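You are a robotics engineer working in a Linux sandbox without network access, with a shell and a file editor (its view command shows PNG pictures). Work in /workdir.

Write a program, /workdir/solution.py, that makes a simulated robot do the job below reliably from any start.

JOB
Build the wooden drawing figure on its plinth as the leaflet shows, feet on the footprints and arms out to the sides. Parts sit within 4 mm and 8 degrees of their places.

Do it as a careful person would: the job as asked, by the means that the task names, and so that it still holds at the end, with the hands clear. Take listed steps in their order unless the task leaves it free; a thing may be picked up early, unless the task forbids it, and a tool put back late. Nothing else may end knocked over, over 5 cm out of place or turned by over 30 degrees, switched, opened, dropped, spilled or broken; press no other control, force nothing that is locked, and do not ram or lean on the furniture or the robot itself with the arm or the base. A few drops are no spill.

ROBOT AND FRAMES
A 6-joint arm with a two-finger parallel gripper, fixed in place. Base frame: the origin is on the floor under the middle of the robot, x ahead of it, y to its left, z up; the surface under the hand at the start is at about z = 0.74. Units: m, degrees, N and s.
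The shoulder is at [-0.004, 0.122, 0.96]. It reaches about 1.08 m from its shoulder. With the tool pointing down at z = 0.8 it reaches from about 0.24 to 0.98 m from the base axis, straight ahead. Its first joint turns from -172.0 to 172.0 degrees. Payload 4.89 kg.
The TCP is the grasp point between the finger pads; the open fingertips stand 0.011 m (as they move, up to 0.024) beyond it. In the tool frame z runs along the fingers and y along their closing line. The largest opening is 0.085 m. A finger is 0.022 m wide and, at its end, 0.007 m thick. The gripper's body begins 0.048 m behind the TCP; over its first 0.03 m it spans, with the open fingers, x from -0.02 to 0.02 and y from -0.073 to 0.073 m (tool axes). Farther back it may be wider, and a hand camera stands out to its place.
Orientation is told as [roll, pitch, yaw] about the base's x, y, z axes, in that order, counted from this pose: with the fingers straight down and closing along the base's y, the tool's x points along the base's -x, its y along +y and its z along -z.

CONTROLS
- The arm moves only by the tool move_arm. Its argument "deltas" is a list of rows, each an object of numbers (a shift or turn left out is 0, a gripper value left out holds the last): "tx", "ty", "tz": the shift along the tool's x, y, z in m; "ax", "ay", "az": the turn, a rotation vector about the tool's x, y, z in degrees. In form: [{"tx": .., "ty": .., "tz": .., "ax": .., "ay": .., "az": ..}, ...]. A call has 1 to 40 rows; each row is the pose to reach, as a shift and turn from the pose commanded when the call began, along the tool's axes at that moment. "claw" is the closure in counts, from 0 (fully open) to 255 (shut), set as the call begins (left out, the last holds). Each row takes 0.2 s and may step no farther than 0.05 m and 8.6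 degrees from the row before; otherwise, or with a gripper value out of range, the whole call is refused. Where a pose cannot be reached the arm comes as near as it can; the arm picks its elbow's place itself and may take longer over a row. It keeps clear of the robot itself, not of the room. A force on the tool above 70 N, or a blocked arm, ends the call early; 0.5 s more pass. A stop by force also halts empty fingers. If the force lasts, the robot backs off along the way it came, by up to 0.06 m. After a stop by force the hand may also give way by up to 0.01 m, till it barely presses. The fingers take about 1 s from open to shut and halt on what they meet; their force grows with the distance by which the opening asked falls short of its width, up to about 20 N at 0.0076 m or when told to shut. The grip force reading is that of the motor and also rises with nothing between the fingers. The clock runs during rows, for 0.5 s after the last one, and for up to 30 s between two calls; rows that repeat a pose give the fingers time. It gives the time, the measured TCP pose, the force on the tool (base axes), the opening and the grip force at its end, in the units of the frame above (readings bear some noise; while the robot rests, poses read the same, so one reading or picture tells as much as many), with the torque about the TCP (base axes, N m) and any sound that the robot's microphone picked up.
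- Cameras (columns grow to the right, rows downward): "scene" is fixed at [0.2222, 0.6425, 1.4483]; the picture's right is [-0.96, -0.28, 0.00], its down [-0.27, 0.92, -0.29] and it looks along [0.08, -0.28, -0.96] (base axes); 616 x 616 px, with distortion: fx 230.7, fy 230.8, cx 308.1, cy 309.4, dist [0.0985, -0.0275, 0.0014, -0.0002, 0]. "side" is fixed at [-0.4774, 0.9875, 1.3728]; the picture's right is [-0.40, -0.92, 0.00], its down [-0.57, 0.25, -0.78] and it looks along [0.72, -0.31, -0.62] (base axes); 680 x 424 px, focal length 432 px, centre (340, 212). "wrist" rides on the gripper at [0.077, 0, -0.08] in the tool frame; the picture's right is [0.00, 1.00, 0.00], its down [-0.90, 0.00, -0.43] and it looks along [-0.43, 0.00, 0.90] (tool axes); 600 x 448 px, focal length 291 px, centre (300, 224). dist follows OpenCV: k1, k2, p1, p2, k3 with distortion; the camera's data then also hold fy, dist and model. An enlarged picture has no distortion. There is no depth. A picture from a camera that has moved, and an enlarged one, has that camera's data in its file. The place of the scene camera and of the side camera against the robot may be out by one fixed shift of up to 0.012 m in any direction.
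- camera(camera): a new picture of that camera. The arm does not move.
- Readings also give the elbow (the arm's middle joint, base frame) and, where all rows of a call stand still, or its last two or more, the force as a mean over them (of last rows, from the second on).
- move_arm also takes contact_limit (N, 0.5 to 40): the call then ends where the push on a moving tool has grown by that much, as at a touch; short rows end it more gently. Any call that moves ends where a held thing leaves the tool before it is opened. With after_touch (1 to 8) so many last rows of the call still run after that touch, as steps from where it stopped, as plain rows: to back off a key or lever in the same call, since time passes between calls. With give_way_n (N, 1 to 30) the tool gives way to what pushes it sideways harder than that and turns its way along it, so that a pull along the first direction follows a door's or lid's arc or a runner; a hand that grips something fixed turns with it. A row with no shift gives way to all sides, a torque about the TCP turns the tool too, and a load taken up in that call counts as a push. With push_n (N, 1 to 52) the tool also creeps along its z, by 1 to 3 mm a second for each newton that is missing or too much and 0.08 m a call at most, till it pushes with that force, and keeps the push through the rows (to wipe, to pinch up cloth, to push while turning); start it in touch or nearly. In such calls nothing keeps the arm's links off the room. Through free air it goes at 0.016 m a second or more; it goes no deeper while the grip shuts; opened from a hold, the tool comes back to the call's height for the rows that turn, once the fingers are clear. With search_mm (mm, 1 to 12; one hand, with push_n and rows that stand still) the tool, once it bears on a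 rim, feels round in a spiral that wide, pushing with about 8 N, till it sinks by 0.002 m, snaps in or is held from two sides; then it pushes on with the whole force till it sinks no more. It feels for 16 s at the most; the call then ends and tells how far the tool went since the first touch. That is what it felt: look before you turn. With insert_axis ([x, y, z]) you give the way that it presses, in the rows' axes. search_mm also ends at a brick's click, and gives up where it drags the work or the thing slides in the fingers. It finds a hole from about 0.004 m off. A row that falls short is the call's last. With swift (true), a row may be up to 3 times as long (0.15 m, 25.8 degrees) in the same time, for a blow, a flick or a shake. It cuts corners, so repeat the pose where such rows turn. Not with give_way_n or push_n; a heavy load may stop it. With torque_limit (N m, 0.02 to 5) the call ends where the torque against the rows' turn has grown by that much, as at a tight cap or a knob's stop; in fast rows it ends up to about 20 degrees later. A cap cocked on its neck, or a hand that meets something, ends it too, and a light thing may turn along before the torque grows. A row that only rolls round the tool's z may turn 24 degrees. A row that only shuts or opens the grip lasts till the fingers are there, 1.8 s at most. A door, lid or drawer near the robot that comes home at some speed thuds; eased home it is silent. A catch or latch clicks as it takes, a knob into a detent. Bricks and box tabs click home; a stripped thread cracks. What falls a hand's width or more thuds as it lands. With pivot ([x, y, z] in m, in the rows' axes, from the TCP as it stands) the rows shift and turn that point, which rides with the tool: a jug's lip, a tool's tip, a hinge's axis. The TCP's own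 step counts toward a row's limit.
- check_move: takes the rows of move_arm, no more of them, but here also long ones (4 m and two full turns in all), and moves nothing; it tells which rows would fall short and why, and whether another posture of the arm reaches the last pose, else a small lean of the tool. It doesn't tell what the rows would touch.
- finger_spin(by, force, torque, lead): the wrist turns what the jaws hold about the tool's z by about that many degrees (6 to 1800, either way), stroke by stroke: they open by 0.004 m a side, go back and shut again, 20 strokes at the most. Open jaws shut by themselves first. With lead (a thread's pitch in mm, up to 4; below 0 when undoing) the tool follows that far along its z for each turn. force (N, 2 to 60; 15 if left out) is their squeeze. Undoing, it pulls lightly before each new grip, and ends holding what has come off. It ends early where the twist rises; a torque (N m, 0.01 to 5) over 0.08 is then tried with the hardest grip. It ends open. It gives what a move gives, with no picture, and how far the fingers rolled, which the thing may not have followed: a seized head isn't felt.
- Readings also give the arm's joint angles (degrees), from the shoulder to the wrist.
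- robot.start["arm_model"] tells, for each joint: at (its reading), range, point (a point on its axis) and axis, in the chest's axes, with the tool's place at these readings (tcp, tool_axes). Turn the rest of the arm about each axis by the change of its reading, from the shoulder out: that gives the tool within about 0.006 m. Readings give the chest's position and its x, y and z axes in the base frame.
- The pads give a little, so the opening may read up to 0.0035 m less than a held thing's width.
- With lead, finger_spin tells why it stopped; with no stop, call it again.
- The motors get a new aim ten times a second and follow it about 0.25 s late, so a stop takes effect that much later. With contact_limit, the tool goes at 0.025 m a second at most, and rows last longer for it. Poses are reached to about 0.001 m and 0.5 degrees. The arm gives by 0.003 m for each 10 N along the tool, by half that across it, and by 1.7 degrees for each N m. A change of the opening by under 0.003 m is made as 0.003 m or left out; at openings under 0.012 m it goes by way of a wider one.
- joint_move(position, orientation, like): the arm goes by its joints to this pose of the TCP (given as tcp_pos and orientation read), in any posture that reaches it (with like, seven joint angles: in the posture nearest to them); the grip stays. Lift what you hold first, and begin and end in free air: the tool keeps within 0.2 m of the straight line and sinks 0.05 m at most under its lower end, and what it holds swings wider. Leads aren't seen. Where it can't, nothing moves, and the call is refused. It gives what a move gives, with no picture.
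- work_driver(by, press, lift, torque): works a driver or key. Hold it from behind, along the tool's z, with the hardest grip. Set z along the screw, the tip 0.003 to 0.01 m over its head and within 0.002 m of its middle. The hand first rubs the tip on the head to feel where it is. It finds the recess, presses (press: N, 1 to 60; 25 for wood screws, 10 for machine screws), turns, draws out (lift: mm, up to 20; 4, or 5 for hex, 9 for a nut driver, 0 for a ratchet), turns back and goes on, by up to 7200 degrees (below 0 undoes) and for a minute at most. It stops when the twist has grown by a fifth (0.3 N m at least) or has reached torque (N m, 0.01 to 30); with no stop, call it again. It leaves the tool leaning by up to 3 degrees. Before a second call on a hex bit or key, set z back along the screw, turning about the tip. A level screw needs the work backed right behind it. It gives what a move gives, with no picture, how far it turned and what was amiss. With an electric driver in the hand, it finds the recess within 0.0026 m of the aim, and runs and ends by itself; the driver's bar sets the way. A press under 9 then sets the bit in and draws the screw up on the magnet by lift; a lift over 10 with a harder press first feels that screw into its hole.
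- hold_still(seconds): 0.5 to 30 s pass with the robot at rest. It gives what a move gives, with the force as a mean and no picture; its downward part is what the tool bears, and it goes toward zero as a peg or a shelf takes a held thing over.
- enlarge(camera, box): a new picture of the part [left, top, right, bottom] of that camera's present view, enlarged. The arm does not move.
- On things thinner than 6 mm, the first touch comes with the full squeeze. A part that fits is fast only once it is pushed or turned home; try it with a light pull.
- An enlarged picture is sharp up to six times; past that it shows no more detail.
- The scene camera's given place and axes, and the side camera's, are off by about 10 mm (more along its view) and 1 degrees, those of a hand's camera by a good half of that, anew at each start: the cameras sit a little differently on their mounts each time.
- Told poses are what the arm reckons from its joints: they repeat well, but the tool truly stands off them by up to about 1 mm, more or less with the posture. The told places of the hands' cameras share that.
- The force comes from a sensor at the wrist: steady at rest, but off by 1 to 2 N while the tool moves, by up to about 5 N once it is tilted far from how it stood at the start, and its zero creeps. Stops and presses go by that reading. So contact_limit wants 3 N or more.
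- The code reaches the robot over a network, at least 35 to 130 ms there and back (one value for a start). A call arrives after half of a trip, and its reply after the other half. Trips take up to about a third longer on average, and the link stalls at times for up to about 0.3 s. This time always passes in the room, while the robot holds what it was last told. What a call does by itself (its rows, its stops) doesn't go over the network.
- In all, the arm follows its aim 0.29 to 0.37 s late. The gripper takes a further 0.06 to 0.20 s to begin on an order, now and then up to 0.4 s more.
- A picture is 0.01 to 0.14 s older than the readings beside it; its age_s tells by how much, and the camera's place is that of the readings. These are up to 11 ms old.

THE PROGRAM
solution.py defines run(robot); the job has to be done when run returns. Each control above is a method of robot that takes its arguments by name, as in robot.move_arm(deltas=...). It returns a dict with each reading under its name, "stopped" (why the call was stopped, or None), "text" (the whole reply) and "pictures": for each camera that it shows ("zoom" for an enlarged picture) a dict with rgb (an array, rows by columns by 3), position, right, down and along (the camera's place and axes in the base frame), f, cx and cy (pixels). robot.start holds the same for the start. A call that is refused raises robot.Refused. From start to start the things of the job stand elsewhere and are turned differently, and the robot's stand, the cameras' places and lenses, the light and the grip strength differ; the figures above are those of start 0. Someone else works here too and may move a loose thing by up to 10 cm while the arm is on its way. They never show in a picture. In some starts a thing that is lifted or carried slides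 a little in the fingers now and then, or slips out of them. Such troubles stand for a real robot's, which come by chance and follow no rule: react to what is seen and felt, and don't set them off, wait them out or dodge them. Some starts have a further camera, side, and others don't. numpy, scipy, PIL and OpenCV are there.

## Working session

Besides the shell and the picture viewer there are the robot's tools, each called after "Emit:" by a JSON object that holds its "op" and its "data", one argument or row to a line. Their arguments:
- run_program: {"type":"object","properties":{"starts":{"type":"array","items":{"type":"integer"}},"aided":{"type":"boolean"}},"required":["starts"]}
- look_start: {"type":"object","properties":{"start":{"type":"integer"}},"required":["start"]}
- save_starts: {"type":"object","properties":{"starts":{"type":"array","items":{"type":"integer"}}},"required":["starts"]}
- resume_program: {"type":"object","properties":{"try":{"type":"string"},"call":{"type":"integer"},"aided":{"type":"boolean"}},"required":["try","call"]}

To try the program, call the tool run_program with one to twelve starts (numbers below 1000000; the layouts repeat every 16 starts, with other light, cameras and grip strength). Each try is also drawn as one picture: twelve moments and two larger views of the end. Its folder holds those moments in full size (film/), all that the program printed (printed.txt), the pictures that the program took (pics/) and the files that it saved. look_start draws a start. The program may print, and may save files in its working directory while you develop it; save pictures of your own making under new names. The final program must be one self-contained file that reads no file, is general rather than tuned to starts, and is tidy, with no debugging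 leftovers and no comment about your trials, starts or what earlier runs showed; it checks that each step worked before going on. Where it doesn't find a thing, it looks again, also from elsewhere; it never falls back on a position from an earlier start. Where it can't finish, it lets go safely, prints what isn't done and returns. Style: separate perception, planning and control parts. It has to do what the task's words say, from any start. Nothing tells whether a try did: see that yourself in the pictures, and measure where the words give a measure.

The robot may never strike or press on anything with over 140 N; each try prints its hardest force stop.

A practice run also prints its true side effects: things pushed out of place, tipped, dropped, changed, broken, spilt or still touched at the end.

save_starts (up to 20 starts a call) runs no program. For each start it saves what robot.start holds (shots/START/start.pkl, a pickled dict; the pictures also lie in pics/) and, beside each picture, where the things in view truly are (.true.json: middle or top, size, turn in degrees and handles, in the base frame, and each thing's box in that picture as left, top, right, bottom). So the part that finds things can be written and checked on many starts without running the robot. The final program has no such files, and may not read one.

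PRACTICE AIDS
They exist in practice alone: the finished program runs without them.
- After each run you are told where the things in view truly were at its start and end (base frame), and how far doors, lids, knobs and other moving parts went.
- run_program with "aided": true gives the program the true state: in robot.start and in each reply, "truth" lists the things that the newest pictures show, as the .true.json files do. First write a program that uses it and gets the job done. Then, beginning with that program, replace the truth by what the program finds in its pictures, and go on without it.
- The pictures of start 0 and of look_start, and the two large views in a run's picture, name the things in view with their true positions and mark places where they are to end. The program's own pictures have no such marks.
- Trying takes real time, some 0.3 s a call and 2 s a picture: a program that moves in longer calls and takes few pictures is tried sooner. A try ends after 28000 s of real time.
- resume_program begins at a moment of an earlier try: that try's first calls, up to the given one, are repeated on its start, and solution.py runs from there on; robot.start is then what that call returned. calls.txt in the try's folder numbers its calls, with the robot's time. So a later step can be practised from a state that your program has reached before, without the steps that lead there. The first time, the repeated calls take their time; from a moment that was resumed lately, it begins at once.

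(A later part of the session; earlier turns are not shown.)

```bash
cd /workdir && cat src/h_scout.py src/i_builder.py
```

```text
# ======================================================================================
# Control, part 2: going to look, and keeping what is known of the table up to date
# ======================================================================================

class Scout:
    HIGH = 0.41  # above the table; clear of the leaflet and of the finished figure

    def __init__(self, arm, world):
        self.arm, self.world = arm, world

    def travel(self, goal, opening=None):
        """Goes to a tool pose round all that is known, and sets empty fingers to the opening on the way."""
        arm = self.arm
        way = self.world.space().route(arm.aim, goal, max(opening or 0, arm.opening), arm.load)
        arm.follow(way, **({} if opening is None else {"claw": arm.claw_for(opening)}))

    def tour(self, poses, opening=None):
        """Visits those of the poses that can be reached safely; yields the number of each on arrival."""
        for number, pose in enumerate(poses):
            if self.world.space().clearance(pose, max(opening or 0, self.arm.opening), self.arm.load) > Space.TIGHT:
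                try:
                    self.travel(pose, opening)
                except NoWay:
                    continue
                yield number

    def views_from(self, poses, points, opening=None, margin=1.15):
        views = [self.arm.look(points, margin) for _ in self.tour(poses, opening)]
        if not views:
            raise Trouble("there is no place to look from")
        return views

    def rise(self, radius=None):
        """Takes the hand up above everything, if asked also to a radius from the robot, and opens it there."""
        aim, kinematics = self.arm.aim, self.world.kinematics
        out = (aim[:3, 3] - kinematics.base) * (1, 1, 0)
        place = kinematics.base * (1, 1, 0) + unit(out) * (radius or np.linalg.norm(out)) + Z * (self.world.table + self.HIGH)
        bearings = (yaw_of(aim @ pose_of(rotation=TOOL_DOWN)), outward_bearing(kinematics, place))
        poses = (kinematics.nearest_reached(pose_of(place, turn(Z * bearing) @ TOOL_DOWN)) for bearing in bearings)
        if next(self.tour([pose for pose in poses if pose is not None]), None) is None:
            raise Trouble("there is no clear way up")
        if not self.arm.load:
            self.arm.set_fingers(WIDEST)

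    def withdraw(self):
        self.rise(0.45)

    def find_plinth(self):
        """Looks all round, from here and then from farther to each side, until the plinth shows."""
        kinematics, table = self.world.kinematics, self.world.table
        here = self.arm.aim[:3, 3] - kinematics.base
        places = [kinematics.base + turn(Z * pan * DEG) @ here for pan in (0, 35, -35, 70, -70)]
        poses = [pose_of(place, turn(Z * (outward_bearing(kinematics, place) + turned * DEG)) @ TOOL_DOWN)
                 for place in places for turned in (0, 80, 155, -80)]
        for _ in self.tour(poses):
            for place in plinth_places(self.arm.look(), table):
                body = fit_plinth([self.arm.look(PLINTH.points * 1.3 + place)], place)
                if body.support > 0.58:
                    return Thing(PLINTH, body.pose)
        raise Trouble("the plinth is nowhere to be seen")

    def first_look(self):
        """Finds the plinth, calibrates the camera on it, and maps the table."""
        arm, world = self.arm, self.world
        self.rise()
        plinth = self.find_plinth()
        centre, rim_points = (*plinth.pose[:2, 3], world.table), apply(plinth.pose, PLINTH.points * 1.2)
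        pairs = [(arm.look(), arm.look(rim_points))
                 for _ in self.tour(ring_round(world.kinematics, np.array(centre), 0.36, 8))]
        views, close = (list(some) for some in zip(*pairs))
        arm.white = table_white(views, plinth.pose)
        for last in (False, True):
            for view in close:
                view.adopt(arm.mount, arm.white)
            arm.mount, body = calibrate(close, plinth)
            plinth, world.table = Thing(PLINTH, body.pose), body.pose[2, 3]
            for view in views:
                view.adopt(arm.mount, arm.white)
            world.leaflet = [leaflet for leaflet in [find_leaflet(stereo_points(views), world.table)] if leaflet]
            world.fixed = np.concatenate([np.zeros((0, 3))] + [apply(leaflet.pose, leaflet.shape.skin(8 * MM))
                                                               for leaflet in world.leaflet])
            if not last:
                close += self.views_from(calibration_poses(world.kinematics, plinth.middle), rim_points)
        if body.support < 0.5:
            arm.mount = np.eye(4)
            raise Trouble("the camera could not be calibrated")
        world.steps[0].thing = plinth
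        self.find_parts(views, plinth.pose[:3, 3])
        low, world.spots, top = survey_ground(views, world.table, world.things(), world.things() + world.leaflet)
        world.fixed, world.margins = np.r_[world.fixed, low], inset(world.spots[:, :2], top)

    def find_parts(self, views, centre):
        """Finds missing parts in wide views, and goes back to those views' places to tell them apart close up."""
        world = self.world
        for _ in range(3):
            known = world.things() + world.leaflet
            shapes = list(dict.fromkeys(world.missing))
            guesses = list(Finder(views, world.table, known, shapes).run(centre, 0.6)) if shapes else []
            rough = [some[0] for some in guesses]
            chosen = [telling_views(views, thing, known + rough) for thing in rough]
            visits, close = [view for view in views[::-1] if any(view in some for some in chosen)], [[] for _ in rough]
            for number in self.tour([view.tool for view in visits]):
                for thing, wanted, taken in zip(rough, chosen, close):
                    if visits[number] in wanted:
                        taken.append(self.arm.look(thing.middle + 0.045 * np.r_[np.eye(3), -np.eye(3)]))
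            found = share_out([identify(taken, some, known + [thing for thing in rough if thing is not some[0]])
                               for taken, some in zip(close, guesses) if len(taken) > 1], world.missing)
            world.loose += found
            if not found:
                return

    def search(self, centre):
        """Looks round a point, forgets loose parts that aren't where they were, and finds missing ones."""
        world = self.world
        centre = np.array((*centre[:2], world.table))
        views = [self.arm.look() for _ in self.tour(ring_round(world.kinematics, centre, self.HIGH, 7), WIDEST)]
        world.loose = [thing for thing in world.loose if still_there(views, thing, world.things(thing))]
        self.find_parts(views, centre)

    def review(self, lost_at):
        """Checks the whole table anew, and searches farther afield while a part is missing."""
        world = self.world
        self.rise()
        self.check_plinth()
        self.check_figure()
        plinth = world.plinth[:3, 3]
        self.search(plinth)
        afield = [plinth + 0.4 * heading(yaw_of(world.plinth) + angle * DEG) for angle in (-90, -30, -150, 20, 160)]
        for centre in [lost_at] + sorted(afield, key=lambda point: np.linalg.norm(point - lost_at)):
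            if world.missing:
                self.search(centre)

    def front_views(self, points):
        """Close views of a piece of the figure from in front."""
        middle, ahead = (points.min(0) + points.max(0)) / 2, yaw_of(self.world.plinth) + np.pi / 2
        poses = (looking_at(middle, 0.27, ahead + turned * DEG, 12 * DEG) for turned in (-50, 0, 50))
        return self.views_from([pose for pose in map(self.world.kinematics.nearest_reached, poses) if pose is not None],
                               points)

    def check_plinth(self):
        """Makes sure of the plinth's place; if it has been moved, the figure has gone with it."""
        world, plinth = self.world, self.world.steps[0].thing
        outward = outward_bearing(world.kinematics, plinth.middle)
        views = self.views_from([looking_at(plinth.middle, 0.5, outward + turned * DEG, 12 * DEG) for turned in (-40, 40)],
                                apply(plinth.pose, PLINTH.points * 1.3))
        body = fit(views, plinth, [4 * MM, 4 * MM, 0.3 * MM, 0, 0, 0.03], others=world.things())
        if body.support < 0.45:
            self.rise()
            found = self.find_plinth()
            body = fit_plinth(self.views_from(ring_round(world.kinematics, found.pose[:3, 3], self.HIGH, 3), found.points),
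                              found.pose[:3, 3])
        if body.support > 0.45 and gap(body.pose, plinth.pose)[0] > 2 * MM:
            motion = body.pose @ inverse(plinth.pose)
            for thing in world.figure:
                thing.pose = motion @ thing.pose

    def check_figure(self):
        """Looks at the figure's topmost parts, and counts those that aren't there as not done."""
        world = self.world
        while tops := [step for step in world.steps[1:] if step.thing and not world.borne_by(step)]:
            steps = [step for step in world.steps if any(step in world.linked(top) for top in tops)]
            views = self.front_views(np.concatenate([step.thing.points for step in steps]))
            for step, body in fit_figure(views, steps, world.things()).items():
                if step.thing and body.support < 0.5 and not self.find_turned(views, step):
                    world.take_out(step)
            if all(step.thing for step in steps):
                return

    def find_turned(self, views, step):
        """Tells whether a part sits on its peg turned some other way, and notes how."""
        world, moved = self.world, [step, *self.world.borne_by(step)]
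        others = world.things(*(other.thing for other in moved))
        most = 180 // step.shape.symmetry if step.shape.symmetry else 0
        turns = [step.thing.pose @ pose_of(rotation=turn(Z * angle * DEG)) for angle in range(-most, most + 1, 10)]
        body = max((fit(views, Thing(step.shape, pose), [1.5 * MM, 1.5 * MM, MM, 0.08, 0.08, 0.08], others=others)
                    for pose in turns), key=lambda body: body.support)
        if body.support < 0.62 or np.linalg.norm(body.pose[:3, 3] - step.socket) > 0.006:
            return False
        motion = body.pose @ inverse(step.thing.pose)
        for other in moved:
            other.thing.pose = motion @ other.thing.pose
        return True

    def locate(self, views, thing):
        """Refines a loose part's pose; it has to be there in the newest view, too."""
        others = self.world.things(thing)
        body = fit_loose(views, thing, others)
        newest = fit_loose(views[-1:], Thing(thing.shape, body.pose), others, 0.1)
        if body.support < 0.65 or newest.support < 0.55:
            self.world.loose.remove(thing)
            raise Trouble(f"the {thing.shape.name} is not where it was")
        thing.pose = body.pose


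# ======================================================================================
# Control, part 3: the job
# ======================================================================================

class Builder:
    HOVER = 0.035
    DESCENT = (25, 20, 16, 13, 11, 9, 7, 5, 3, 1.5, 0)  # mm over the seat
    MOST_TROUBLES = 14
    MOST_MOVES = 50

    def __init__(self, robot):
        self.arm, self.world = Arm(robot), World(Kinematics(robot.start))
        self.scout, self.planner = Scout(self.arm, self.world), Planner(self.world)
        self.doubt_at = None  # where something went wrong, until the table has been checked
        self.reviewed = True  # whether the table has been checked since the last move
        self.regrasps, self.corrections, self.moves = Counter(), 0, 0

    def build(self):
        """Works until the figure stands or too much has gone wrong; tells whether it stands."""
        for _ in range(self.MOST_TROUBLES):
            try:
                while self.moves < self.MOST_MOVES:
                    if not self.advance():
                        return True
            except Trouble as trouble:
                print(f"Trouble: {trouble}.")
                self.doubt_at = self.arm.pose[:3, 3] if self.doubt_at is None else self.doubt_at
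        return False

    def advance(self):
        """Does the next thing that is due; tells whether there was one."""
        world = self.world
        if self.arm.load:
            self.set_aside()
        elif not world.steps[0].thing:
            self.scout.first_look()
            self.doubt_at = world.plinth[:3, 3] if world.missing else None
        elif self.doubt_at is not None:
            self.scout.review(self.doubt_at)
            self.doubt_at, self.reviewed = None, True
        elif world.open_steps:
            step = world.open_steps[0]
            self.carry_out(self.planner.early_move(step) or self.planner.next_move(step))
        else:
            return self.correct()
        return True

    def carry_out(self, move):
        self.moves += 1
        move = self.take(move)
        self.reviewed = False
        (self.fit_on if move.step else self.set_down)(move)

    def take(self, move):
        """Looks at a part closely, grasps it and lifts it; gives the move as it stands after that look."""
        arm, world, scout, thing = self.arm, self.world, self.scout, move.thing
        hover = backed_off(thing.pose @ move.grasp.tool)
        views = scout.views_from(viewpoints(world.space(), hover, move.grasp.opening), thing.points, move.grasp.opening)
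        scout.locate(views, thing)
        move = self.planner.again(move, hover)
        self.planner.failed.append(thing.pose @ move.grasp.tool)
        scout.travel(backed_off(thing.pose @ move.grasp.tool), move.grasp.opening)
        if not self.reviewed and stray_wood(arm.look(), world.things() + world.leaflet, thing.middle):
            raise Trouble(f"something has come to lie beside the {thing.shape.name}")
        scout.locate(views + [arm.look(thing.points)], thing)
        tool = thing.pose @ move.grasp.tool
        if not (arm.slide(tool, stride=0.01, contact_limit=6) and arm.grip(thing, move.grasp)):
            arm.set_fingers(move.grasp.opening)
            arm.slide(backed_off(tool))
            world.loose.remove(thing)
            raise Trouble(f"the fingers did not get the {thing.shape.name}")
        world.loose.remove(thing)
        self.planner.failed.pop()
        arm.slide(shifted(tool, Z * LIFT), stride=0.006)
        return move

    def set_down(self, move):
        """Stands the held part on the table, feeling for the top."""
        arm = self.arm
        self.scout.travel(shifted(move.goal @ inverse(arm.load.pose), Z * LIFT))
        self.check_grasp()
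        tool = move.goal @ inverse(arm.load.pose)
        if arm.slide(shifted(tool, Z * 0.005), stride=0.006, contact_limit=4):
            arm.slide(shifted(tool, Z * -0.003), stride=0.0007, contact_limit=3.5)
        thing = arm.held
        settled = swing(thing.pose[:3, 2], Z) if thing.pose[2, 2] > 0.85 else np.eye(3)
        self.world.loose.append(Thing(thing.shape, stood(thing.shape, settled @ thing.pose[:3, :3],
                                                         np.array((*thing.middle[:2], self.world.table)))))
        arm.release()
        arm.slide(backed_off(arm.aim), stride=0.008)

    def set_aside(self):
        """Puts the held part down in the open, to be taken afresh."""
        arm = self.arm
        grasp = replace(arm.grasp, tool=inverse(arm.load.pose))
        move = self.planner.setting_down(arm.held, [(0.0, grasp)])
        if move is None:
            raise Trouble(f"there is no place to put the {arm.load.shape.name} down")
        self.set_down(move)

    def fit_on(self, move):
        """Lowers the held part onto its pegs, lets go, and checks that it sits there."""
        arm, world, step = self.arm, self.world, move.step
        spin = (inverse(step.seat(world.plinth)) @ move.goal)[:3, :3]

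        def tool_at(height):
            return step.seat(world.plinth) @ pose_of(Z * height, spin) @ inverse(arm.load.pose)

        for _ in range(3):
            self.aim(step, tool_at(self.HOVER))
            self.scout.travel(tool_at(0.03))
            if not self.check_grasp() and self.regrasps[step] < 3:
                print(f"The {step.name} has slid in the fingers.")
                self.regrasps[step] += 1
                return
            arm.send([tool_at(height * MM) for height in self.DESCENT], 2, contact_limit=9)
            if gap(arm.pose, tool_at(0))[0] < 0.003:
                break
            arm.slide(tool_at(self.HOVER), stride=0.005)
        else:
            raise Trouble(f"the {step.name} did not go onto its peg")
        step.thing = Thing(step.shape, step.seat(world.plinth))
        arm.release()
        arm.slide(backed_off(arm.aim), stride=0.01)
        views = self.scout.views_from(viewpoints(world.space(), arm.aim, arm.opening), self.focus(step))
        body = fit_figure(views, world.linked(step), world.things())[step]
        if body.support < 0.58 or np.linalg.norm(body.pose[:3, 3] - step.socket) > 0.0035:
            raise Trouble(f"the {step.name} may not sit on its peg")

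    def focus(self, step):
        """The points that a close picture of a part in place should take in."""
        steps = self.world.linked(step) if step.shape in (UPPER_ARM, FOREARM) else [step]
        return np.concatenate([other.thing.points for other in steps])

    def check_grasp(self):
        """Measures the part in the fingers; tells whether it sits there as it was taken."""
        arm = self.arm
        body, firm = fit_held(arm.look(arm.held.points, 1.3), arm.load)
        if body.support > 0.55:
            arm.load.pose = body.pose
        return firm

    def aim(self, step, hover):
        """Measures the pegs for the held part from beside its place."""
        arm, world = self.arm, self.world
        steps = [other for other in world.steps if any(other in world.linked(parent) for parent in step.parents)]
        bearers = np.concatenate([parent.thing.points for parent in step.parents])
        views = self.scout.views_from(viewpoints(world.space(), hover, arm.opening, arm.load),
                                      bearers[bearers[:, 2] > step.socket[2] - 0.06], margin=1.4)
        bodies = fit_figure(views, steps, world.things())
        if any(bodies[parent].support < 0.5 for parent in step.parents):
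            raise Trouble(f"the peg for the {step.name} is not where it was")

    def correct(self):
        """Checks the finished figure, and takes off a part that is turned too far; tells whether work is left."""
        world = self.world
        self.scout.check_figure()
        if world.open_steps:
            raise Trouble(f"the {world.open_steps[0].name} is not in its place")
        turned = [step for step in world.steps[1:] if step.yaw_error(world.plinth) > step.yaw_limit]
        if not turned or self.corrections > 2:
            return False
        self.corrections += 1
        print(f"The {turned[0].name} is turned and is set again.")
        for step in world.borne_by(turned[0])[::-1]:
            move = self.planner.staging(step.thing)
            if move is None:
                return False
            world.loose.append(step.thing)
            step.thing = None
            self.carry_out(move)
        world.loose.append(turned[0].thing)
        turned[0].thing = None
        return True

    def finish(self):
        """Leaves the hand empty and clear of everything, as far as that can be done safely."""
        for action in ([self.set_aside] if self.arm.load else []) + [self.scout.withdraw]:
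            try:
                action()
            except Trouble as trouble:
                print(f"Trouble: {trouble}.")


def run(robot):
    builder = Builder(robot)
    done = builder.build()
    builder.finish()
    if done:
        print("The figure is built.")
    else:
        print("Not done:", ", ".join(step.name for step in builder.world.open_steps) or "the last check")
```

```bash
cd /workdir && cat src/c_vision.py
```

```text
# ======================================================================================
# Perception, part 1: pictures, and shapes fitted to their outlines
# ======================================================================================

MOUNT_SPREAD = (0.007, 0.007, 0.014, 0.012, 0.012, 0.012)


class View:
    """A wrist picture. mount is the camera's true seat against its told one; screens are the hand and its load."""

    def __init__(self, picture, tool, mount, screens=()):
        self.rgb = picture.get("rgb")
        self.tool, self.mount, self.screens = tool, mount, list(screens)
        self.focal = picture["f"]
        self.centre = np.array([picture["cx"], picture["cy"]]) - 0.5
        self.size = np.array(self.rgb.shape[1::-1])
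        self.white = np.zeros(3)
        self.blurred = {}

    @property
    def pose(self):
        return self.tool @ CAMERA_ON_TOOL @ self.mount

    def adopt(self, mount, white):
        self.mount, self.white, self.blurred = mount, white, {}

    def from_tool(self):
        """The same picture with the tool at the origin, past the bare hand."""
        view = copy.copy(self)
        view.tool, view.screens = np.eye(4), [Thing(self.screens[0].shape, np.eye(4))]
        return view

    def local(self, points):
        pose = self.pose
        return (np.asarray(points) - pose[:3, 3]) @ pose[:3, :3]

    def project(self, points):
        local = self.local(points)
        return local[..., :2] / np.maximum(local[..., 2:], 0.01) * self.focal + self.centre

    def contains(self, pixels, margin=0):
        return np.all((pixels >= margin) & (pixels <= self.size - 1 - margin), axis=-1)

    def pixel_size(self, point):
        return max(self.local(point)[2], 0.02) / self.focal

    def rays(self, pixels):
        flat = (np.asarray(pixels, float) - self.centre) / self.focal
        return np.concatenate([flat, np.ones_like(flat[..., :1])], -1) @ self.pose[:3, :3].T

    def tones(self, blur):
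        """Lightness, yellowness and redness as logarithms, so that shade changes only the first."""
        blur = round(2 * blur) / 2
        if blur not in self.blurred:
            smooth = cv2.GaussianBlur(self.rgb.astype(np.float32), (0, 0), max(blur, 0.7))
            red, green, blue = np.moveaxis(np.log(smooth + 8) - self.white.astype(np.float32), 2, 0)
            self.blurred[blur] = np.dstack([(red + green + blue) / 3, green - blue, red - green])
        return self.blurred[blur]

    @property
    def grain(self):
        """The usual contrast between neighbouring points, as it would be at the lightness of white."""
        if "grain" not in self.blurred:
            tones = cv2.blur(self.tones(0.6), (1, 4))[::5]
            self.blurred["grain"] = np.median(contrast(tones[:, 2:], tones[:, :-2]) * np.exp(tones[:, 2:, 0]))
        return self.blurred["grain"]

    def sample(self, image, pixels):
        return cv2.remap(image, pixels.astype(np.float32), None, cv2.INTER_LINEAR, borderMode=cv2.BORDER_REPLICATE)

    def silhouette(self, things):
        mask = np.zeros(self.rgb.shape[:2], np.uint8)
        for thing in things:
            for piece in thing.shape.pieces:
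                corners = np.round(self.project(apply(thing.pose, piece.points)) * 8).astype(np.int32)
                cv2.fillConvexPoly(mask, cv2.convexHull(corners), 1, shift=3)
        return mask


def woodness(tones):
    """From 0 to 1: how much a tone looks like the figure's pale wood, which is more yellow than red."""
    yellow, red = tones[..., 1], tones[..., 2]
    return np.clip(np.minimum.reduce([(yellow - 0.07) / 0.12, (yellow - red + 0.06) / 0.08, (0.72 - yellow) / 0.1]), 0, 1)


def contrast(inner, outer):
    change = inner - outer
    return np.sqrt(change[..., 0] ** 2 + 6 * change[..., 1] ** 2 + 3 * change[..., 2] ** 2)


def edge_strength(inner, outer, look, grain):
    """From 0 to 1: how much a change of tone looks like the outline of a piece, and not like the picture's grain."""
    if look == "wood":
        noise = 2 * grain * np.exp(-0.5 * (inner + outer)[..., 0])
        size = np.sqrt(np.maximum(contrast(inner, outer) ** 2 - noise ** 2, 0))
    else:
        size = np.maximum((inner - outer)[..., 0] * (1 if look == "light" else -1), 0)
    return size / (size + 0.12)


def plausibility(inner, look):
    return 0.1 + 0.9 * woodness(inner) if look == "wood" else 1.0


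def rim(view, corners, spacing):
    """Evenly spaced points on a convex piece's outline, with their outward normals in the picture."""
    pixels = view.project(corners)
    order = cv2.convexHull(pixels.astype(np.float32), returnPoints=False).ravel()
    corners, pixels = corners[order], pixels[order]
    sides = np.roll(pixels, -1, 0) - pixels
    lengths = np.linalg.norm(sides, axis=1) + 1e-9
    normals = sides[:, ::-1] * (1, -1) / lengths[:, None]
    normals *= np.sign(np.sum(normals * (pixels - pixels.mean(0))))
    ends = np.r_[0, np.cumsum(lengths)]
    along = np.arange(0.5 * spacing, ends[-1], max(spacing, ends[-1] / 1500))
    side = np.searchsorted(ends, along) - 1
    share = ((along - ends[side]) / lengths[side])[:, None]
    return (1 - share) * corners[side] + share * np.roll(corners, -1, 0)[side], normals[side]


def unhidden(view, points, thing, margin, but=None):
    """Which points the thing leaves in sight."""
    free = np.ones(len(points), bool)
    pixels, back = view.project(points), inverse(thing.pose)
    eye, slack = apply(back, view.pose[:3, 3]), max(margin, 0) * view.focal / 0.04
    for piece in thing.shape.pieces:
        corners = view.project(apply(thing.pose, piece.points))
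        near = free & np.all((pixels > corners.min(0) - slack) & (pixels < corners.max(0) + slack), 1)
        if piece is not but and near.any():
            free[near] = ~piece.hides(eye, apply(back, points[near]), margin)
    return free


def outline(view, thing, others, spacing):
    """The thing's visible outline: points, picture normals and the looks of their pieces."""
    found = []
    for piece in thing.shape.pieces:
        points, normals = rim(view, apply(thing.pose, piece.points), spacing)
        keep = view.contains(view.project(points), 5)
        keep[keep] = unhidden(view, points[keep], thing, -0.1 * MM, piece)
        found.append((points[keep], normals[keep], np.full(keep.sum(), piece.look, object)))
    points, normals, looks = (np.concatenate(column) for column in zip(*found))
    keep = np.ones(len(points), bool)
    for other, margin in [(o, 1.2 * MM) for o in view.screens] + [(o, -0.1 * MM) for o in others]:
        if other is not thing and keep.any():
            keep[keep] = unhidden(view, points[keep], other, margin)
    return points[keep], normals[keep], looks[keep]


def find_edges(view, pixels, normals, looks, reach):
    """Edges along each normal within reach (pixels): their offsets and their weights."""
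    stride = max(1.0, reach / 10)
    steps = np.arange(-int(reach / stride) - 5, int(reach / stride) + 3) * stride
    lines = pixels[:, None] + normals[:, None] * steps[:, None]
    across = normals[:, None, ::-1] * (-1.5, 1.5) * stride
    tones = sum(view.sample(view.tones(0.6 * stride), lines + k * across) for k in (-1, 0, 1)) / 3
    strength, likely = np.zeros((2, len(pixels), len(steps) - 4))
    for look in set(looks):
        these = tones[looks == look]
        strength[looks == look] = edge_strength(these[:, 2:-2], these[:, 4:], look, view.grain)
        likely[looks == look] = plausibility(these[:, :-4], look)
    before, here, after = strength[:, :-2], strength[:, 1:-1], strength[:, 2:]
    shift = np.clip(0.5 * (after - before) / (2 * here - before - after + 1e-9), -0.5, 0.5)
    weights = np.where((here > before) & (here >= after), np.maximum(here - 0.15, 0) / 0.85, 0)
    return steps[4:-2] + shift * stride, weights * likely[:, 1:-1]


def motion_rows(points, direction, frame):
    """How a small shift and turn of the frame moves each point along its direction."""
    axes = frame[:3, :3]
    return np.c_[direction @ axes, np.cross(points - frame[:3, 3], direction) @ axes]


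def picture_slopes(view, points, normals):
    """The directions in which a point's motion shows along a picture normal, in metres at the point."""
    local = view.local(points)
    return np.c_[normals, -np.sum(normals * local[:, :2], 1) / local[:, 2]] @ view.pose[:3, :3].T


class Body:
    """A thing whose pose is sought. It may shift and turn in its frame by about spread, and rides on its parent."""

    def __init__(self, thing, spread, frame=None, parent=None):
        self.start, self.parent = thing.pose, parent
        self.thing = Thing(thing.shape, thing.pose)
        self.frame = pose_of(thing.pose[:3, 3]) if frame is None else frame
        self.spread = np.maximum(np.asarray(spread, float), 1e-6)
        self.state = np.zeros(6)
        self.support, self.length, self.doubt = 0.0, 0.0, self.spread

    @property
    def carried(self):
        return np.eye(4) if self.parent is None else self.parent.motion

    @property
    def motion(self):
        return self.carried @ self.frame @ pose_of(self.state[:3], turn(self.state[3:])) @ inverse(self.frame)

    @property
    def pose(self):
        return self.motion @ self.start

    @property
    def frame_now(self):
        return self.carried @ self.frame @ pose_of(self.state[:3])


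class Fitter:
    """Fits bodies to pictures: a random search for the rough pose, then least squares on the edges."""

    def __init__(self, views, bodies, others=()):
        self.views, self.bodies = views, bodies
        self.things = [body.thing for body in bodies] + list(others)
        self.random = np.random.default_rng(0)

    def outlines(self, body, spacing):
        for each in self.bodies:
            each.thing.pose = each.pose
        for view in self.views:
            scale = view.pixel_size(body.thing.pose[:3, 3])
            points, normals, looks = outline(view, body.thing, self.things, max(2.0, spacing / scale))
            if len(points):
                yield view, scale, points, normals, looks, max(2.0 * scale, spacing)

    def sweep(self, body, share, grain):
        """Tries many poses round the present one and keeps the one whose outline meets most edges."""
        tries = np.r_[[np.zeros(6)], self.random.normal(size=(500, 6)) * body.spread * share]
        score = -0.5 * np.sum(((body.state + tries) / body.spread) ** 2, 1)
        for view, scale, points, normals, looks, _ in self.outlines(body, 2.5 * MM):
            flows = [motion_rows(points, picture_slopes(view, points, np.tile(axis, (len(points), 1))),
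                                 body.frame_now) * (view.focal / view.local(points)[:, 2:]) for axis in np.eye(2)]
            pixels = view.project(points) + np.stack([tries @ flow.T for flow in flows], -1)
            span = max(1.0, grain / scale)
            inner, outer = (view.sample(view.tones(0.6 * span), pixels + k * span * normals) for k in (-1, 1))
            for look in set(looks):
                these = looks == look
                score += 3 * np.sum(edge_strength(inner[:, these], outer[:, these], look, view.grain)
                                    * plausibility(inner[:, these], look), 1)
        body.state = body.state + tries[score.argmax()]

    def measure(self, reach, with_mount):
        """For all outline points: motion rows, edge offsets (m), edge weights, owner, length and pixel size."""
        found = []
        for index, body in enumerate(self.bodies):
            for view, scale, points, normals, looks, spacing in self.outlines(body, 0.7 * MM):
                offsets, weights = find_edges(view, view.project(points), normals, looks, max(3, reach / scale))
                best = np.argsort(-weights, 1)[:, :4]
                slopes = picture_slopes(view, points, normals)
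                rows = np.zeros((len(points), len(self.bodies) + 1, 6))
                link = body
                while link is not None:
                    rows[:, self.bodies.index(link)] = motion_rows(points, slopes, link.frame_now)
                    link = link.parent
                rows[:, -1] = -motion_rows(points, slopes, view.pose) * with_mount
                sizes = view.local(points)[:, 2] / view.focal
                found.append((rows.reshape(len(points), -1), np.take_along_axis(offsets, best, 1) * sizes[:, None],
                              np.take_along_axis(weights, best, 1), np.full(len(points), index),
                              np.full(len(points), spacing), sizes))
        return [np.concatenate(column) for column in zip(*found)]

    def refine(self, reach, mount_state=None):
        """One round of least squares, in which each outline point draws toward the edges near it."""
        found = self.measure(reach, mount_state is not None)
        if not found:
            return np.zeros(6)
        rows, offsets, weights, owner, lengths, sizes = found
        state = np.concatenate([body.state for body in self.bodies] + [np.zeros(6) if mount_state is None
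                                                                        else mount_state])
        prior = 1 / np.concatenate([body.spread for body in self.bodies] + [MOUNT_SPREAD]) ** 2
        finest = np.maximum(0.15 * MM, 0.6 * sizes)
        step = np.zeros(len(state))
        for width in np.geomspace(0.5 * reach, 0.2 * reach, 8):
            width = np.maximum(width, finest)
            pull = weights * np.exp(-0.5 * ((offsets - (rows @ step)[:, None]) / width[:, None]) ** 2)
            total = pull.sum(1)
            aim = np.sum(pull * offsets, 1) / (total + 1e-9)
            trust = total / (total + 0.15) * lengths / (6 * MM) / np.maximum(0.5 * width, 1.5 * finest) ** 2
            normal = rows.T @ (trust[:, None] * rows) + np.diag(prior)
            step = np.linalg.solve(normal, rows.T @ (trust * aim) - prior * state)
        close = np.abs(offsets - (rows @ step)[:, None]) < np.maximum(0.3 * MM, sizes)[:, None]
        met = np.clip(np.max(weights * close, 1) / 0.25, 0, 1)
        doubt = np.sqrt(np.diag(np.linalg.inv(normal)))
        for index, body in enumerate(self.bodies):
            body.state = body.state + step[6 * index:6 * index + 6]
            body.doubt = doubt[6 * index:6 * index + 6]
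            body.length = np.sum((lengths * met)[owner == index])
            body.support = body.length / max(np.sum(lengths[owner == index]), 1e-6)
        return step[-6:]

    def run(self):
        for body in self.bodies:
            lever = np.linalg.norm(apply(body.start, body.thing.shape.points) - body.frame[:3, 3], axis=1).max()
            size = max(body.spread[:3].max(), 0.6 * lever * body.spread[3:].max())
            share = 1.0
            while share * size > 0.9 * MM:
                self.sweep(body, share, np.clip(0.4 * share * size, 0.6 * MM, 2.5 * MM))
                share *= 0.5
        for reach in (2.0, 1.2, 0.8):
            self.refine(reach * MM)
        return self.bodies


def fit(views, thing, spread, frame=None, others=()):
    return Fitter(views, [Body(thing, spread, frame)], [other for other in others if other is not thing]).run()[0]


def calibrate(views, plinth):
    """Finds the wrist camera's true seat and the plinth's pose from several views of the plinth."""
    body = Body(plinth, [0.02, 0.02, 0.01, 0, 0, 0.3])
    fitter, state = Fitter(views, [body]), np.zeros(6)
    for reach in (14, 12, 9, 6, 4, 2, 1.2, 0.8):
        for view in views:
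            view.mount = pose_of(state[:3], turn(state[3:]))
        state = state + fitter.refine(reach * MM, state)
    return pose_of(state[:3], turn(state[3:])), body
```

```bash
cd /workdir && cat src/d_survey.py
```

```text
# ======================================================================================
# Perception, part 2: what is on the table
# ======================================================================================

BOARD_HEIGHT = 0.012
LEAFLET_SIZE = (0.43, 0.34)


def level_grid(centre, half, cell, height):
    """Points of a level square: rows run along y, columns along x."""
    steps = np.arange(-round(half / cell), round(half / cell) + 1) * cell
    x, y = np.meshgrid(centre[0] + steps, centre[1] + steps)
    return np.dstack([x, y, np.full_like(x, height)])


def in_sight(view, points, behind=()):
    """Which points of a grid the picture shows, past the hand and the given things."""
    hidden = cv2.dilate(view.silhouette(view.screens), np.ones((15, 15), np.uint8))
    hidden |= cv2.dilate(view.silhouette(behind), np.ones((7, 7), np.uint8))
    pixels = view.project(points)
    return view.contains(pixels, 2) & (view.local(points)[..., 2] > 0.03) & (view.sample(hidden, pixels) == 0)


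def plinth_places(view, table):
    """Where the picture shows a dark disc with a light middle, the likeliest first."""
    cell = 4 * MM
    grid = level_grid(view.pose[:3, 3], 0.9, cell, table + 0.015)
    light, seen = view.sample(view.tones(1)[..., 0], view.project(grid)), in_sight(view, grid)
    middle, score = cv2.GaussianBlur(light, (0, 0), 0.012 / cell), 0.0
    for angle in np.arange(0, 360, 15) * DEG:
        top, beside = (tuple(np.round(heading(angle)[:2] * radius / cell).astype(int)) for radius in (0.047, 0.076))
        on_top, both_seen = np.roll(light, top, (0, 1)), np.roll(seen, top, (0, 1)) & np.roll(seen, beside, (0, 1))
        score += both_seen * np.clip(np.minimum(np.roll(light, beside, (0, 1)), middle) - on_top, -0.3, 0.3) / 7.2
    score = cv2.GaussianBlur(score, (0, 0), 1.5)
    peaks = (score == ndimage.maximum_filter(score, 15)) & (score > 0.5)
    return [(*grid[peaks][k][:2], table) for k in np.argsort(-score[peaks])[:3]]


def fit_plinth(views, place, count=8):
    """The plinth near a place, whichever way it is turned."""
    bodies = [fit(views, Thing(PLINTH, pose_of(place, turn(Z * yaw))), [0.005, 0.005, 0.008, 0, 0, 0.15])
              for yaw in np.arange(2 * count) * np.pi / count]
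    return max(bodies, key=lambda body: body.support)


def table_white(views, plinth):
    """The logarithm of the table's colour where it is lit, from the ground round the plinth."""
    grid = level_grid(plinth[:3, 3], 0.16, 8 * MM, plinth[2, 3])
    colours = np.concatenate([view.sample(view.rgb, view.project(grid))[in_sight(view, grid)] for view in views])
    tones = np.log(colours + 8.0)
    return np.median(tones[tones[:, 2] > np.median(tones[:, 2])], 0)


def wood_map(view, known):
    """How wooden each pixel is and whether it counts; wide wooden areas are furniture, and known things are left out."""
    wood = woodness(view.tones(0.7)).astype(np.float32)
    wide = cv2.morphologyEx((wood > 0.4).astype(np.uint8), cv2.MORPH_OPEN, np.ones((45, 45), np.uint8))
    wood[cv2.dilate(wide, np.ones((25, 25), np.uint8)) > 0] = 0
    hidden = cv2.dilate(view.silhouette(view.screens), np.ones((15, 15), np.uint8))
    hidden |= cv2.dilate(view.silhouette(known), np.ones((5, 5), np.uint8))
    return np.dstack([wood, np.ones_like(wood)]) * (1 - hidden[..., None].astype(np.float32))


def look_up(view, image, points):
    """The image's values where the points show, and zeros where they don't."""
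    pixels = np.where(view.local(points)[..., 2:] > 0.03, view.project(points), -9.0)
    return cv2.remap(image, pixels.astype(np.float32), None, cv2.INTER_LINEAR, borderMode=cv2.BORDER_CONSTANT)


class Finder:
    """Finds loose parts in pictures taken from several sides, as rough guesses for each."""
    CELL = 2 * MM
    FLOORS = (0, BOARD_HEIGHT, PLINTH.pegs[0, 2])
    LEVELS = (0.007, 0.014, 0.021, 0.028)

    def __init__(self, views, table, known, shapes):
        self.views, self.table, self.shapes = views, table, shapes
        self.maps = [wood_map(view, known) for view in views]

    def bulk(self, centre, half):
        """A level grid, and for each of its points how well the pictures agree that wood stands there."""
        grid, bulk = level_grid(centre, half, 4 * MM, self.table), 0.0
        for level in self.LEVELS:
            seen = sum(look_up(view, image, grid + Z * level) for view, image in zip(self.views, self.maps))
            wood, count = np.moveaxis(seen, -1, 0)
            bulk += np.clip((wood - 1.1) / np.maximum(count - 0.9, 0.5) * 2 - 1, 0, 1) * (count > 1.5)
        return grid, bulk

    def guesses(self):
        for shape in self.shapes:
            for index, rest in enumerate(shape.rests):
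                turns = 18 if index else 18 // shape.symmetry if shape.symmetry else 1
                for k in range(turns):
                    yield shape, pose_of(rotation=turn(Z * k * 20 * DEG)) @ rest

    def matches(self, seed):
        """For each way that a part may stand near the seed, the wooden area that it explains, the largest first."""
        level, size, play, shift = 0.015, 61, 18, 10
        grid = level_grid(seed, (size + play) * self.CELL, self.CELL, self.table + level)
        shifts = level_grid((0, 0), shift * self.CELL, self.CELL, 0)
        sights, found = [], []
        for view, image in zip(self.views, self.maps):
            wood, count = np.moveaxis(look_up(view, image, grid), -1, 0)
            eye = view.pose[:3, 3] - grid[size + play, size + play]
            if count[size:-size, size:-size].mean() > 0.3 and np.hypot(*eye[:2]) < 1.5 * eye[2]:
                sights.append((eye, wood - 0.45 * count))
        for shape, pose in self.guesses() if len(sights) > 1 else ():
            scores = np.zeros((len(self.FLOORS), *shifts.shape[:2]))
            pieces = [apply(pose, piece.points) - Z * level for piece in shape.pieces]
            for eye, evidence in sights:
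                flat = [(eye + (points - eye) * eye[2] / (eye[2] - points[:, 2:]))[:, :2] for points in pieces]
                area = covered(evidence, [points / self.CELL for points in flat], play)
                for floor, score in zip(self.FLOORS, scores):
                    parallax = np.clip(eye[:2] / eye[2] * floor / self.CELL, shift - play, play - shift)
                    x, y = np.round(play - shift - parallax).astype(int)
                    score += area[y:y + len(score), x:x + len(score)]
            floor, y, x = np.unravel_index(scores.argmax(), scores.shape)
            found.append((scores.max() / len(sights) * self.CELL ** 2,
                          Thing(shape, shifted(pose, seed + shifts[y, x] + Z * self.FLOORS[floor]))))
        return sorted(found, key=lambda match: -match[0])

    def run(self, centre, half):
        """For each wooden thing in the square, a short list of what it may be."""
        grid, bulk = self.bulk(centre, half)
        bulk = cv2.GaussianBlur(bulk, (0, 0), 2.5)
        peaks = (bulk == ndimage.maximum_filter(bulk, 7)) & (bulk > 0.15)
        for seed in grid[peaks][np.argsort(-bulk[peaks])][:40]:
            matches = self.matches(seed) if self.bulk(seed, 0.016)[1].sum() > 5 else []
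            if matches and matches[0][0] > 90 * MM ** 2:
                yield distinct([thing for area, thing in matches if area > 0.6 * matches[0][0]])
                for view, image in zip(self.views, self.maps):
                    image[cv2.dilate(view.silhouette([matches[0][1]]), np.ones((5, 5), np.uint8)) > 0] = 0


def distinct(things):
    """The first few of each shape that differ in pose, upright ones always among them."""
    kept = []
    for thing in things:
        rivals = [other for other in kept if other.shape is thing.shape and other.upright == thing.upright]
        if len(rivals) < (2 if thing.upright else 4) and all(thing.turn_from(other.pose) > 35 * DEG for other in rivals):
            kept.append(thing)
    return kept


def covered(evidence, outlines, play):
    """The sum of the evidence under convex outlines, drawn round its middle, for each shift up to the play."""
    middle = len(evidence) // 2
    corners = np.clip(np.concatenate(outlines), play - middle + 1, middle - play - 1)
    low, high = np.floor(corners.min(0)).astype(int), np.ceil(corners.max(0)).astype(int) + 1
    mask = np.zeros((high - low)[::-1] * 3, np.uint8)
    for points in outlines:
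        cv2.fillConvexPoly(mask, cv2.convexHull(np.round(((points - low) * 3 + 1) * 8).astype(np.int32)), 255, shift=3)
    mask = cv2.resize(mask, None, fx=1 / 3, fy=1 / 3, interpolation=cv2.INTER_AREA).astype(np.float32) / 255
    (left, top), (right, bottom) = middle + low - play, middle + high + play
    return cv2.matchTemplate(np.ascontiguousarray(evidence[top:bottom, left:right]), mask, cv2.TM_CCORR)


def stereo_points(views):
    """Points in the room at which features of two pictures meet."""
    sift, features, points = cv2.SIFT_create(contrastThreshold=0.02), [], [np.zeros((0, 3))]
    for view in views:
        free = 1 - cv2.dilate(view.silhouette(view.screens), np.ones((15, 15), np.uint8))
        keys, looks = sift.detectAndCompute(cv2.cvtColor(view.rgb, cv2.COLOR_RGB2GRAY), free)
        if len(keys) > 1:
            rays = view.rays([key.pt for key in keys])
            features.append((view.pose[:3, 3], rays / np.linalg.norm(rays, axis=1)[:, None], looks))
    for (eye, rays, looks), (other_eye, other_rays, other_looks) in itertools.combinations(features, 2):
        pairs = [(best.queryIdx, best.trainIdx) for best, second in cv2.BFMatcher().knnMatch(looks, other_looks, 2)
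                 if best.distance < 0.8 * second.distance]
        a, b = (some[np.array(pairs, int).reshape(-1, 2)[:, k]] for k, some in enumerate((rays, other_rays)))
        normals, base = np.cross(a, b), other_eye - eye
        sines = np.linalg.norm(normals, axis=1) + 1e-9
        reach = np.sum(np.cross(base, b) * normals, 1) / sines ** 2
        good = (sines > 0.12) & (np.abs(normals @ base) / sines < 3 * MM) & (reach > 0.1) & (reach < 1.0)
        points.append((eye + a * reach[:, None])[good])
    return np.concatenate(points)


def find_leaflet(points, table):
    """The standing leaflet, from the steep plane that most raised points lie on, or None."""
    points, random, best = points[points[:, 2] > table + 0.025], np.random.default_rng(0), []
    for corners in random.choice(points, (400, 3)) if len(points) > 30 else ():
        normal = unit(np.cross(corners[1] - corners[0], corners[2] - corners[0]))
        on_it = points[np.abs((points - corners[0]) @ normal) < 5 * MM]
        if len(on_it) > len(best) and 0.05 < abs(normal[2]) < 0.85:
            best = on_it
    if len(best) < 30:
        return None
    best = best[cKDTree(best).query(best, 4)[0][:, -1] < 0.04]
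    middle = best.mean(0)
    normal = np.linalg.svd(best - middle, full_matrices=False)[2][2]
    normal *= np.sign(normal[2])
    across = unit(np.cross(Z, normal))
    up = np.cross(normal, across)
    left, right = np.percentile((best - middle) @ across, (0.5, 99.5))
    width, height = LEAFLET_SIZE
    sheet = [(x, y, z) for x in (min(right - width, left - 0.02), max(left + width, right + 0.02))
             for y in (0, height) for z in (0, 3 * MM)]
    return Thing(Shape("leaflet", [np.array(sheet) / MM]),
                 pose_of(middle - up * (middle[2] - table) / up[2], np.c_[across, up, normal]))


def survey_ground(views, table, parts, things):
    """Points on the low things among the parts, such as the peg board; bare places; and points all over the table."""
    cell, places = 5 * MM, np.array([part.middle[:2] for part in parts])
    grid = level_grid(places.mean(0), 0.6, cell, table + 0.6 * BOARD_HEIGHT)
    coloured, lit, count = np.zeros((3, *grid.shape[:2]), np.float32)
    for view in views:
        light, yellow, red = np.moveaxis(view.sample(view.tones(0.7), view.project(grid)), -1, 0)
        seen = in_sight(view, grid, things)
        coloured += seen & ((red > 0.09) | (yellow > 0.2))
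        lit += seen & (np.abs(red) < 0.06) & (np.abs(yellow) < 0.1) & (light > -0.3)
        count += seen
    raised = ndimage.binary_opening(ndimage.gaussian_filter(coloured - 0.45 * count, 0.8) > 0.01, iterations=2)
    outside = -inset(grid[..., :2], np.r_[places, places + 0.01, places - (0.01, 0)])
    clean = ndimage.binary_closing((lit > np.maximum(0.4 * count, 1)) | (outside < 0), iterations=3) & ~raised
    room = ndimage.distance_transform_edt(clean) * cell
    bare = ((room > 0.05) & (outside < 0.16))[::4, ::4]
    patches = ndimage.label(room > 0.02)[0]
    top = grid[np.isin(patches, patches[(outside < 0) & (patches > 0)])]
    return (grid[raised & (outside < 0.1)] * (1, 1, 0) + Z * (table + BOARD_HEIGHT),
            grid[::4, ::4][bare] * (1, 1, 0) + Z * table, np.r_[top[:, :2], places])


def fit_loose(views, thing, others, doubt=1.0):
    """Fits a part that stands or lies by itself."""
    length = np.linalg.svd((thing.points - thing.middle)[:, :2], full_matrices=False)[2][0]
    frame = pose_of(thing.middle, turn(Z * np.arctan2(length[1], length[0])))
    turns = (0.005, 0.005, 0.15 * (thing.shape.symmetry > 0)) if thing.upright else (0.25, 0.07, 0.15)
    return fit(views, thing, np.r_[3 * MM, 3 * MM, 1.5 * MM, turns] * doubt, frame, others)


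def overlap(views, thing, others):
    """From 0 to 1: how well the thing's silhouettes cover the wood that is seen there, and nothing else."""
    both, either = 0.0, 1e-9
    for view in views:
        wood, counts = woodness(view.tones(0.7)), 1 - view.silhouette([*others, *view.screens])
        inside = view.silhouette([thing])
        near = cv2.distanceTransform(1 - inside, cv2.DIST_L2, 3) * view.pixel_size(thing.middle) < 5 * MM
        both += np.sum(counts * wood * inside)
        either += np.sum(counts * near * np.maximum(wood, inside))
    return both / either


def showing(view, thing, others):
    """The share of the thing's surface that lies in the picture and that nothing else covers."""
    points = apply(thing.pose, thing.shape.skin(8 * MM))
    front = [other for other in others if other is not thing and (
        other.shape.name == "leaflet" or view.local(other.middle)[2] < view.local(thing.middle)[2])]
    return in_sight(view, points[None], front).mean()


def telling_views(views, thing, others):
    """Three views that show a thing well, from sides as different as may be."""
    sights = [(showing(view, thing, others), unit(thing.middle - view.pose[:3, 3]), view) for view in views]
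    sights, chosen, ways = [sight for sight in sights if sight[0] > 0.4], [], [-Z]
    while sights and len(chosen) < 3:
        best = max(sights, key=lambda sight: sight[0] ** 2 * min(0.7, *(angle_between(sight[1], way) for way in ways)))
        sights = [sight for sight in sights if sight is not best]
        chosen.append(best[2])
        ways.append(best[1])
    return chosen


def still_there(views, thing, others):
    """Whether wide views agree with a loose part's pose, or don't show its place."""
    views = [view for view in views if showing(view, thing, others) > 0.7]
    return len(views) < 2 or overlap(views, thing, others) > 0.5


def identify(views, guesses, others):
    """For each shape among the guesses, its merit from 0 to 1 and the thing that fits the pictures best."""
    best = {}
    for guess in guesses:
        body = fit_loose(views, guess, others)
        thing = Thing(guess.shape, body.pose)
        merit = body.support * overlap(views, thing, others)
        best[guess.shape] = max(best.get(guess.shape, (-1, None)), (merit, thing), key=lambda pair: pair[0])
    return best


def share_out(sightings, shapes):
    """Gives each of the shapes to at most one of the things sighted, so that they fit best as a whole."""
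    merits = np.array([[sighting.get(shape, (0,))[0] for shape in shapes] for sighting in sightings])
    pairs = zip(*linear_sum_assignment(-merits)) if sightings else ()
    return [sightings[row][shapes[column]][1] for row, column in pairs
            if merits[row, column] > max(0.3, 0.8 * max(merit for merit, _ in sightings[row].values()))]


def stray_wood(view, things, point):
    """Whether the picture shows wood near a point of the table that none of the things accounts for."""
    size = view.pixel_size(point)
    known = cv2.distanceTransform(1 - view.silhouette([*things, *view.screens]), cv2.DIST_L2, 3) * size < 6 * MM
    stray = ndimage.binary_opening((woodness(view.tones(1)) > 0.7) & ~known, iterations=int(4.5 * MM / size) + 1)
    rays = view.rays(np.argwhere(stray)[:, ::-1])
    hits = view.pose[:3, 3] + rays * ((point[2] - view.pose[2, 3]) / np.minimum(rays[:, 2:], -0.01))
    return np.sum(np.linalg.norm(hits - point, axis=1) < 0.09) * size ** 2 > 200 * MM ** 2


def fit_held(view, load):
    """The held part's pose in the tool frame, and whether it sits in the fingers as it was taken."""
    views, pads, spin = [view.from_tool()], pose_of(Z * 0.015), 0.05 * (load.shape.symmetry > 0)
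    tight = fit(views, load, [0.3 * MM, 0.7 * MM, 0.4 * MM, 0.025, 0.007, spin], pads)
    starts = [np.eye(4)]
    if tight.support < 0.8:
        starts += [pads @ pose_of((x, 0, z), turn(Y * angle * DEG)) @ inverse(pads) for angle in range(-15, 16, 5)
                   for x, z in ((0, 0), (0.003, 0.002), (-0.003, -0.002), (-0.003, 0.004), (0, 0.007), (0, 0.012))]
    loose = max((fit(views, Thing(load.shape, start @ load.pose), [1.5 * MM, 0.7 * MM, 1.5 * MM, 0.025, 0.03, spin], pads)
                 for start in starts), key=lambda body: body.support)
    moved, ray = (loose.pose - tight.pose)[:3, 3], unit(tight.pose[:3, 3] - views[0].pose[:3, 3])
    slid = np.linalg.norm(np.cross(moved, ray)) > 0.9 * MM or abs(moved @ ray) > 2.5 * MM or gap(loose.pose, tight.pose)[1] > 2.5 * DEG
    if slid and loose.support > tight.support + 0.05:
        return loose, False
    return tight, tight.support > 0.6


def fit_figure(views, steps, others):
    """Fits parts of the figure, each riding on the one that bears it, and moves their things to the poses found."""
    bodies = {}
    for step in steps:
        parent, spin = bodies.get(step.parents[0]) if step.pegs else None, 0.05 * (step.shape.symmetry > 0)
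        if step.pegs:
            error = step.socket - step.thing.pose[:3, 3]
            step.thing.pose = shifted(step.thing.pose, error if parent else error * Z)
        shift = (0.5, 0.5, 0.4) if parent else (1.5, 1.5, 0.8)
        bodies[step] = Body(step.thing, np.r_[np.array(shift) * MM, step.play, step.play, spin], parent=parent)
    Fitter(views, list(bodies.values()), [thing for thing in others if all(thing is not s.thing for s in steps)]).run()
    for step, body in bodies.items():
        if body.length < 0.015 or body.support < 0.45:
            body.state = np.zeros(6)
        step.thing.pose = body.pose
    return bodies
```

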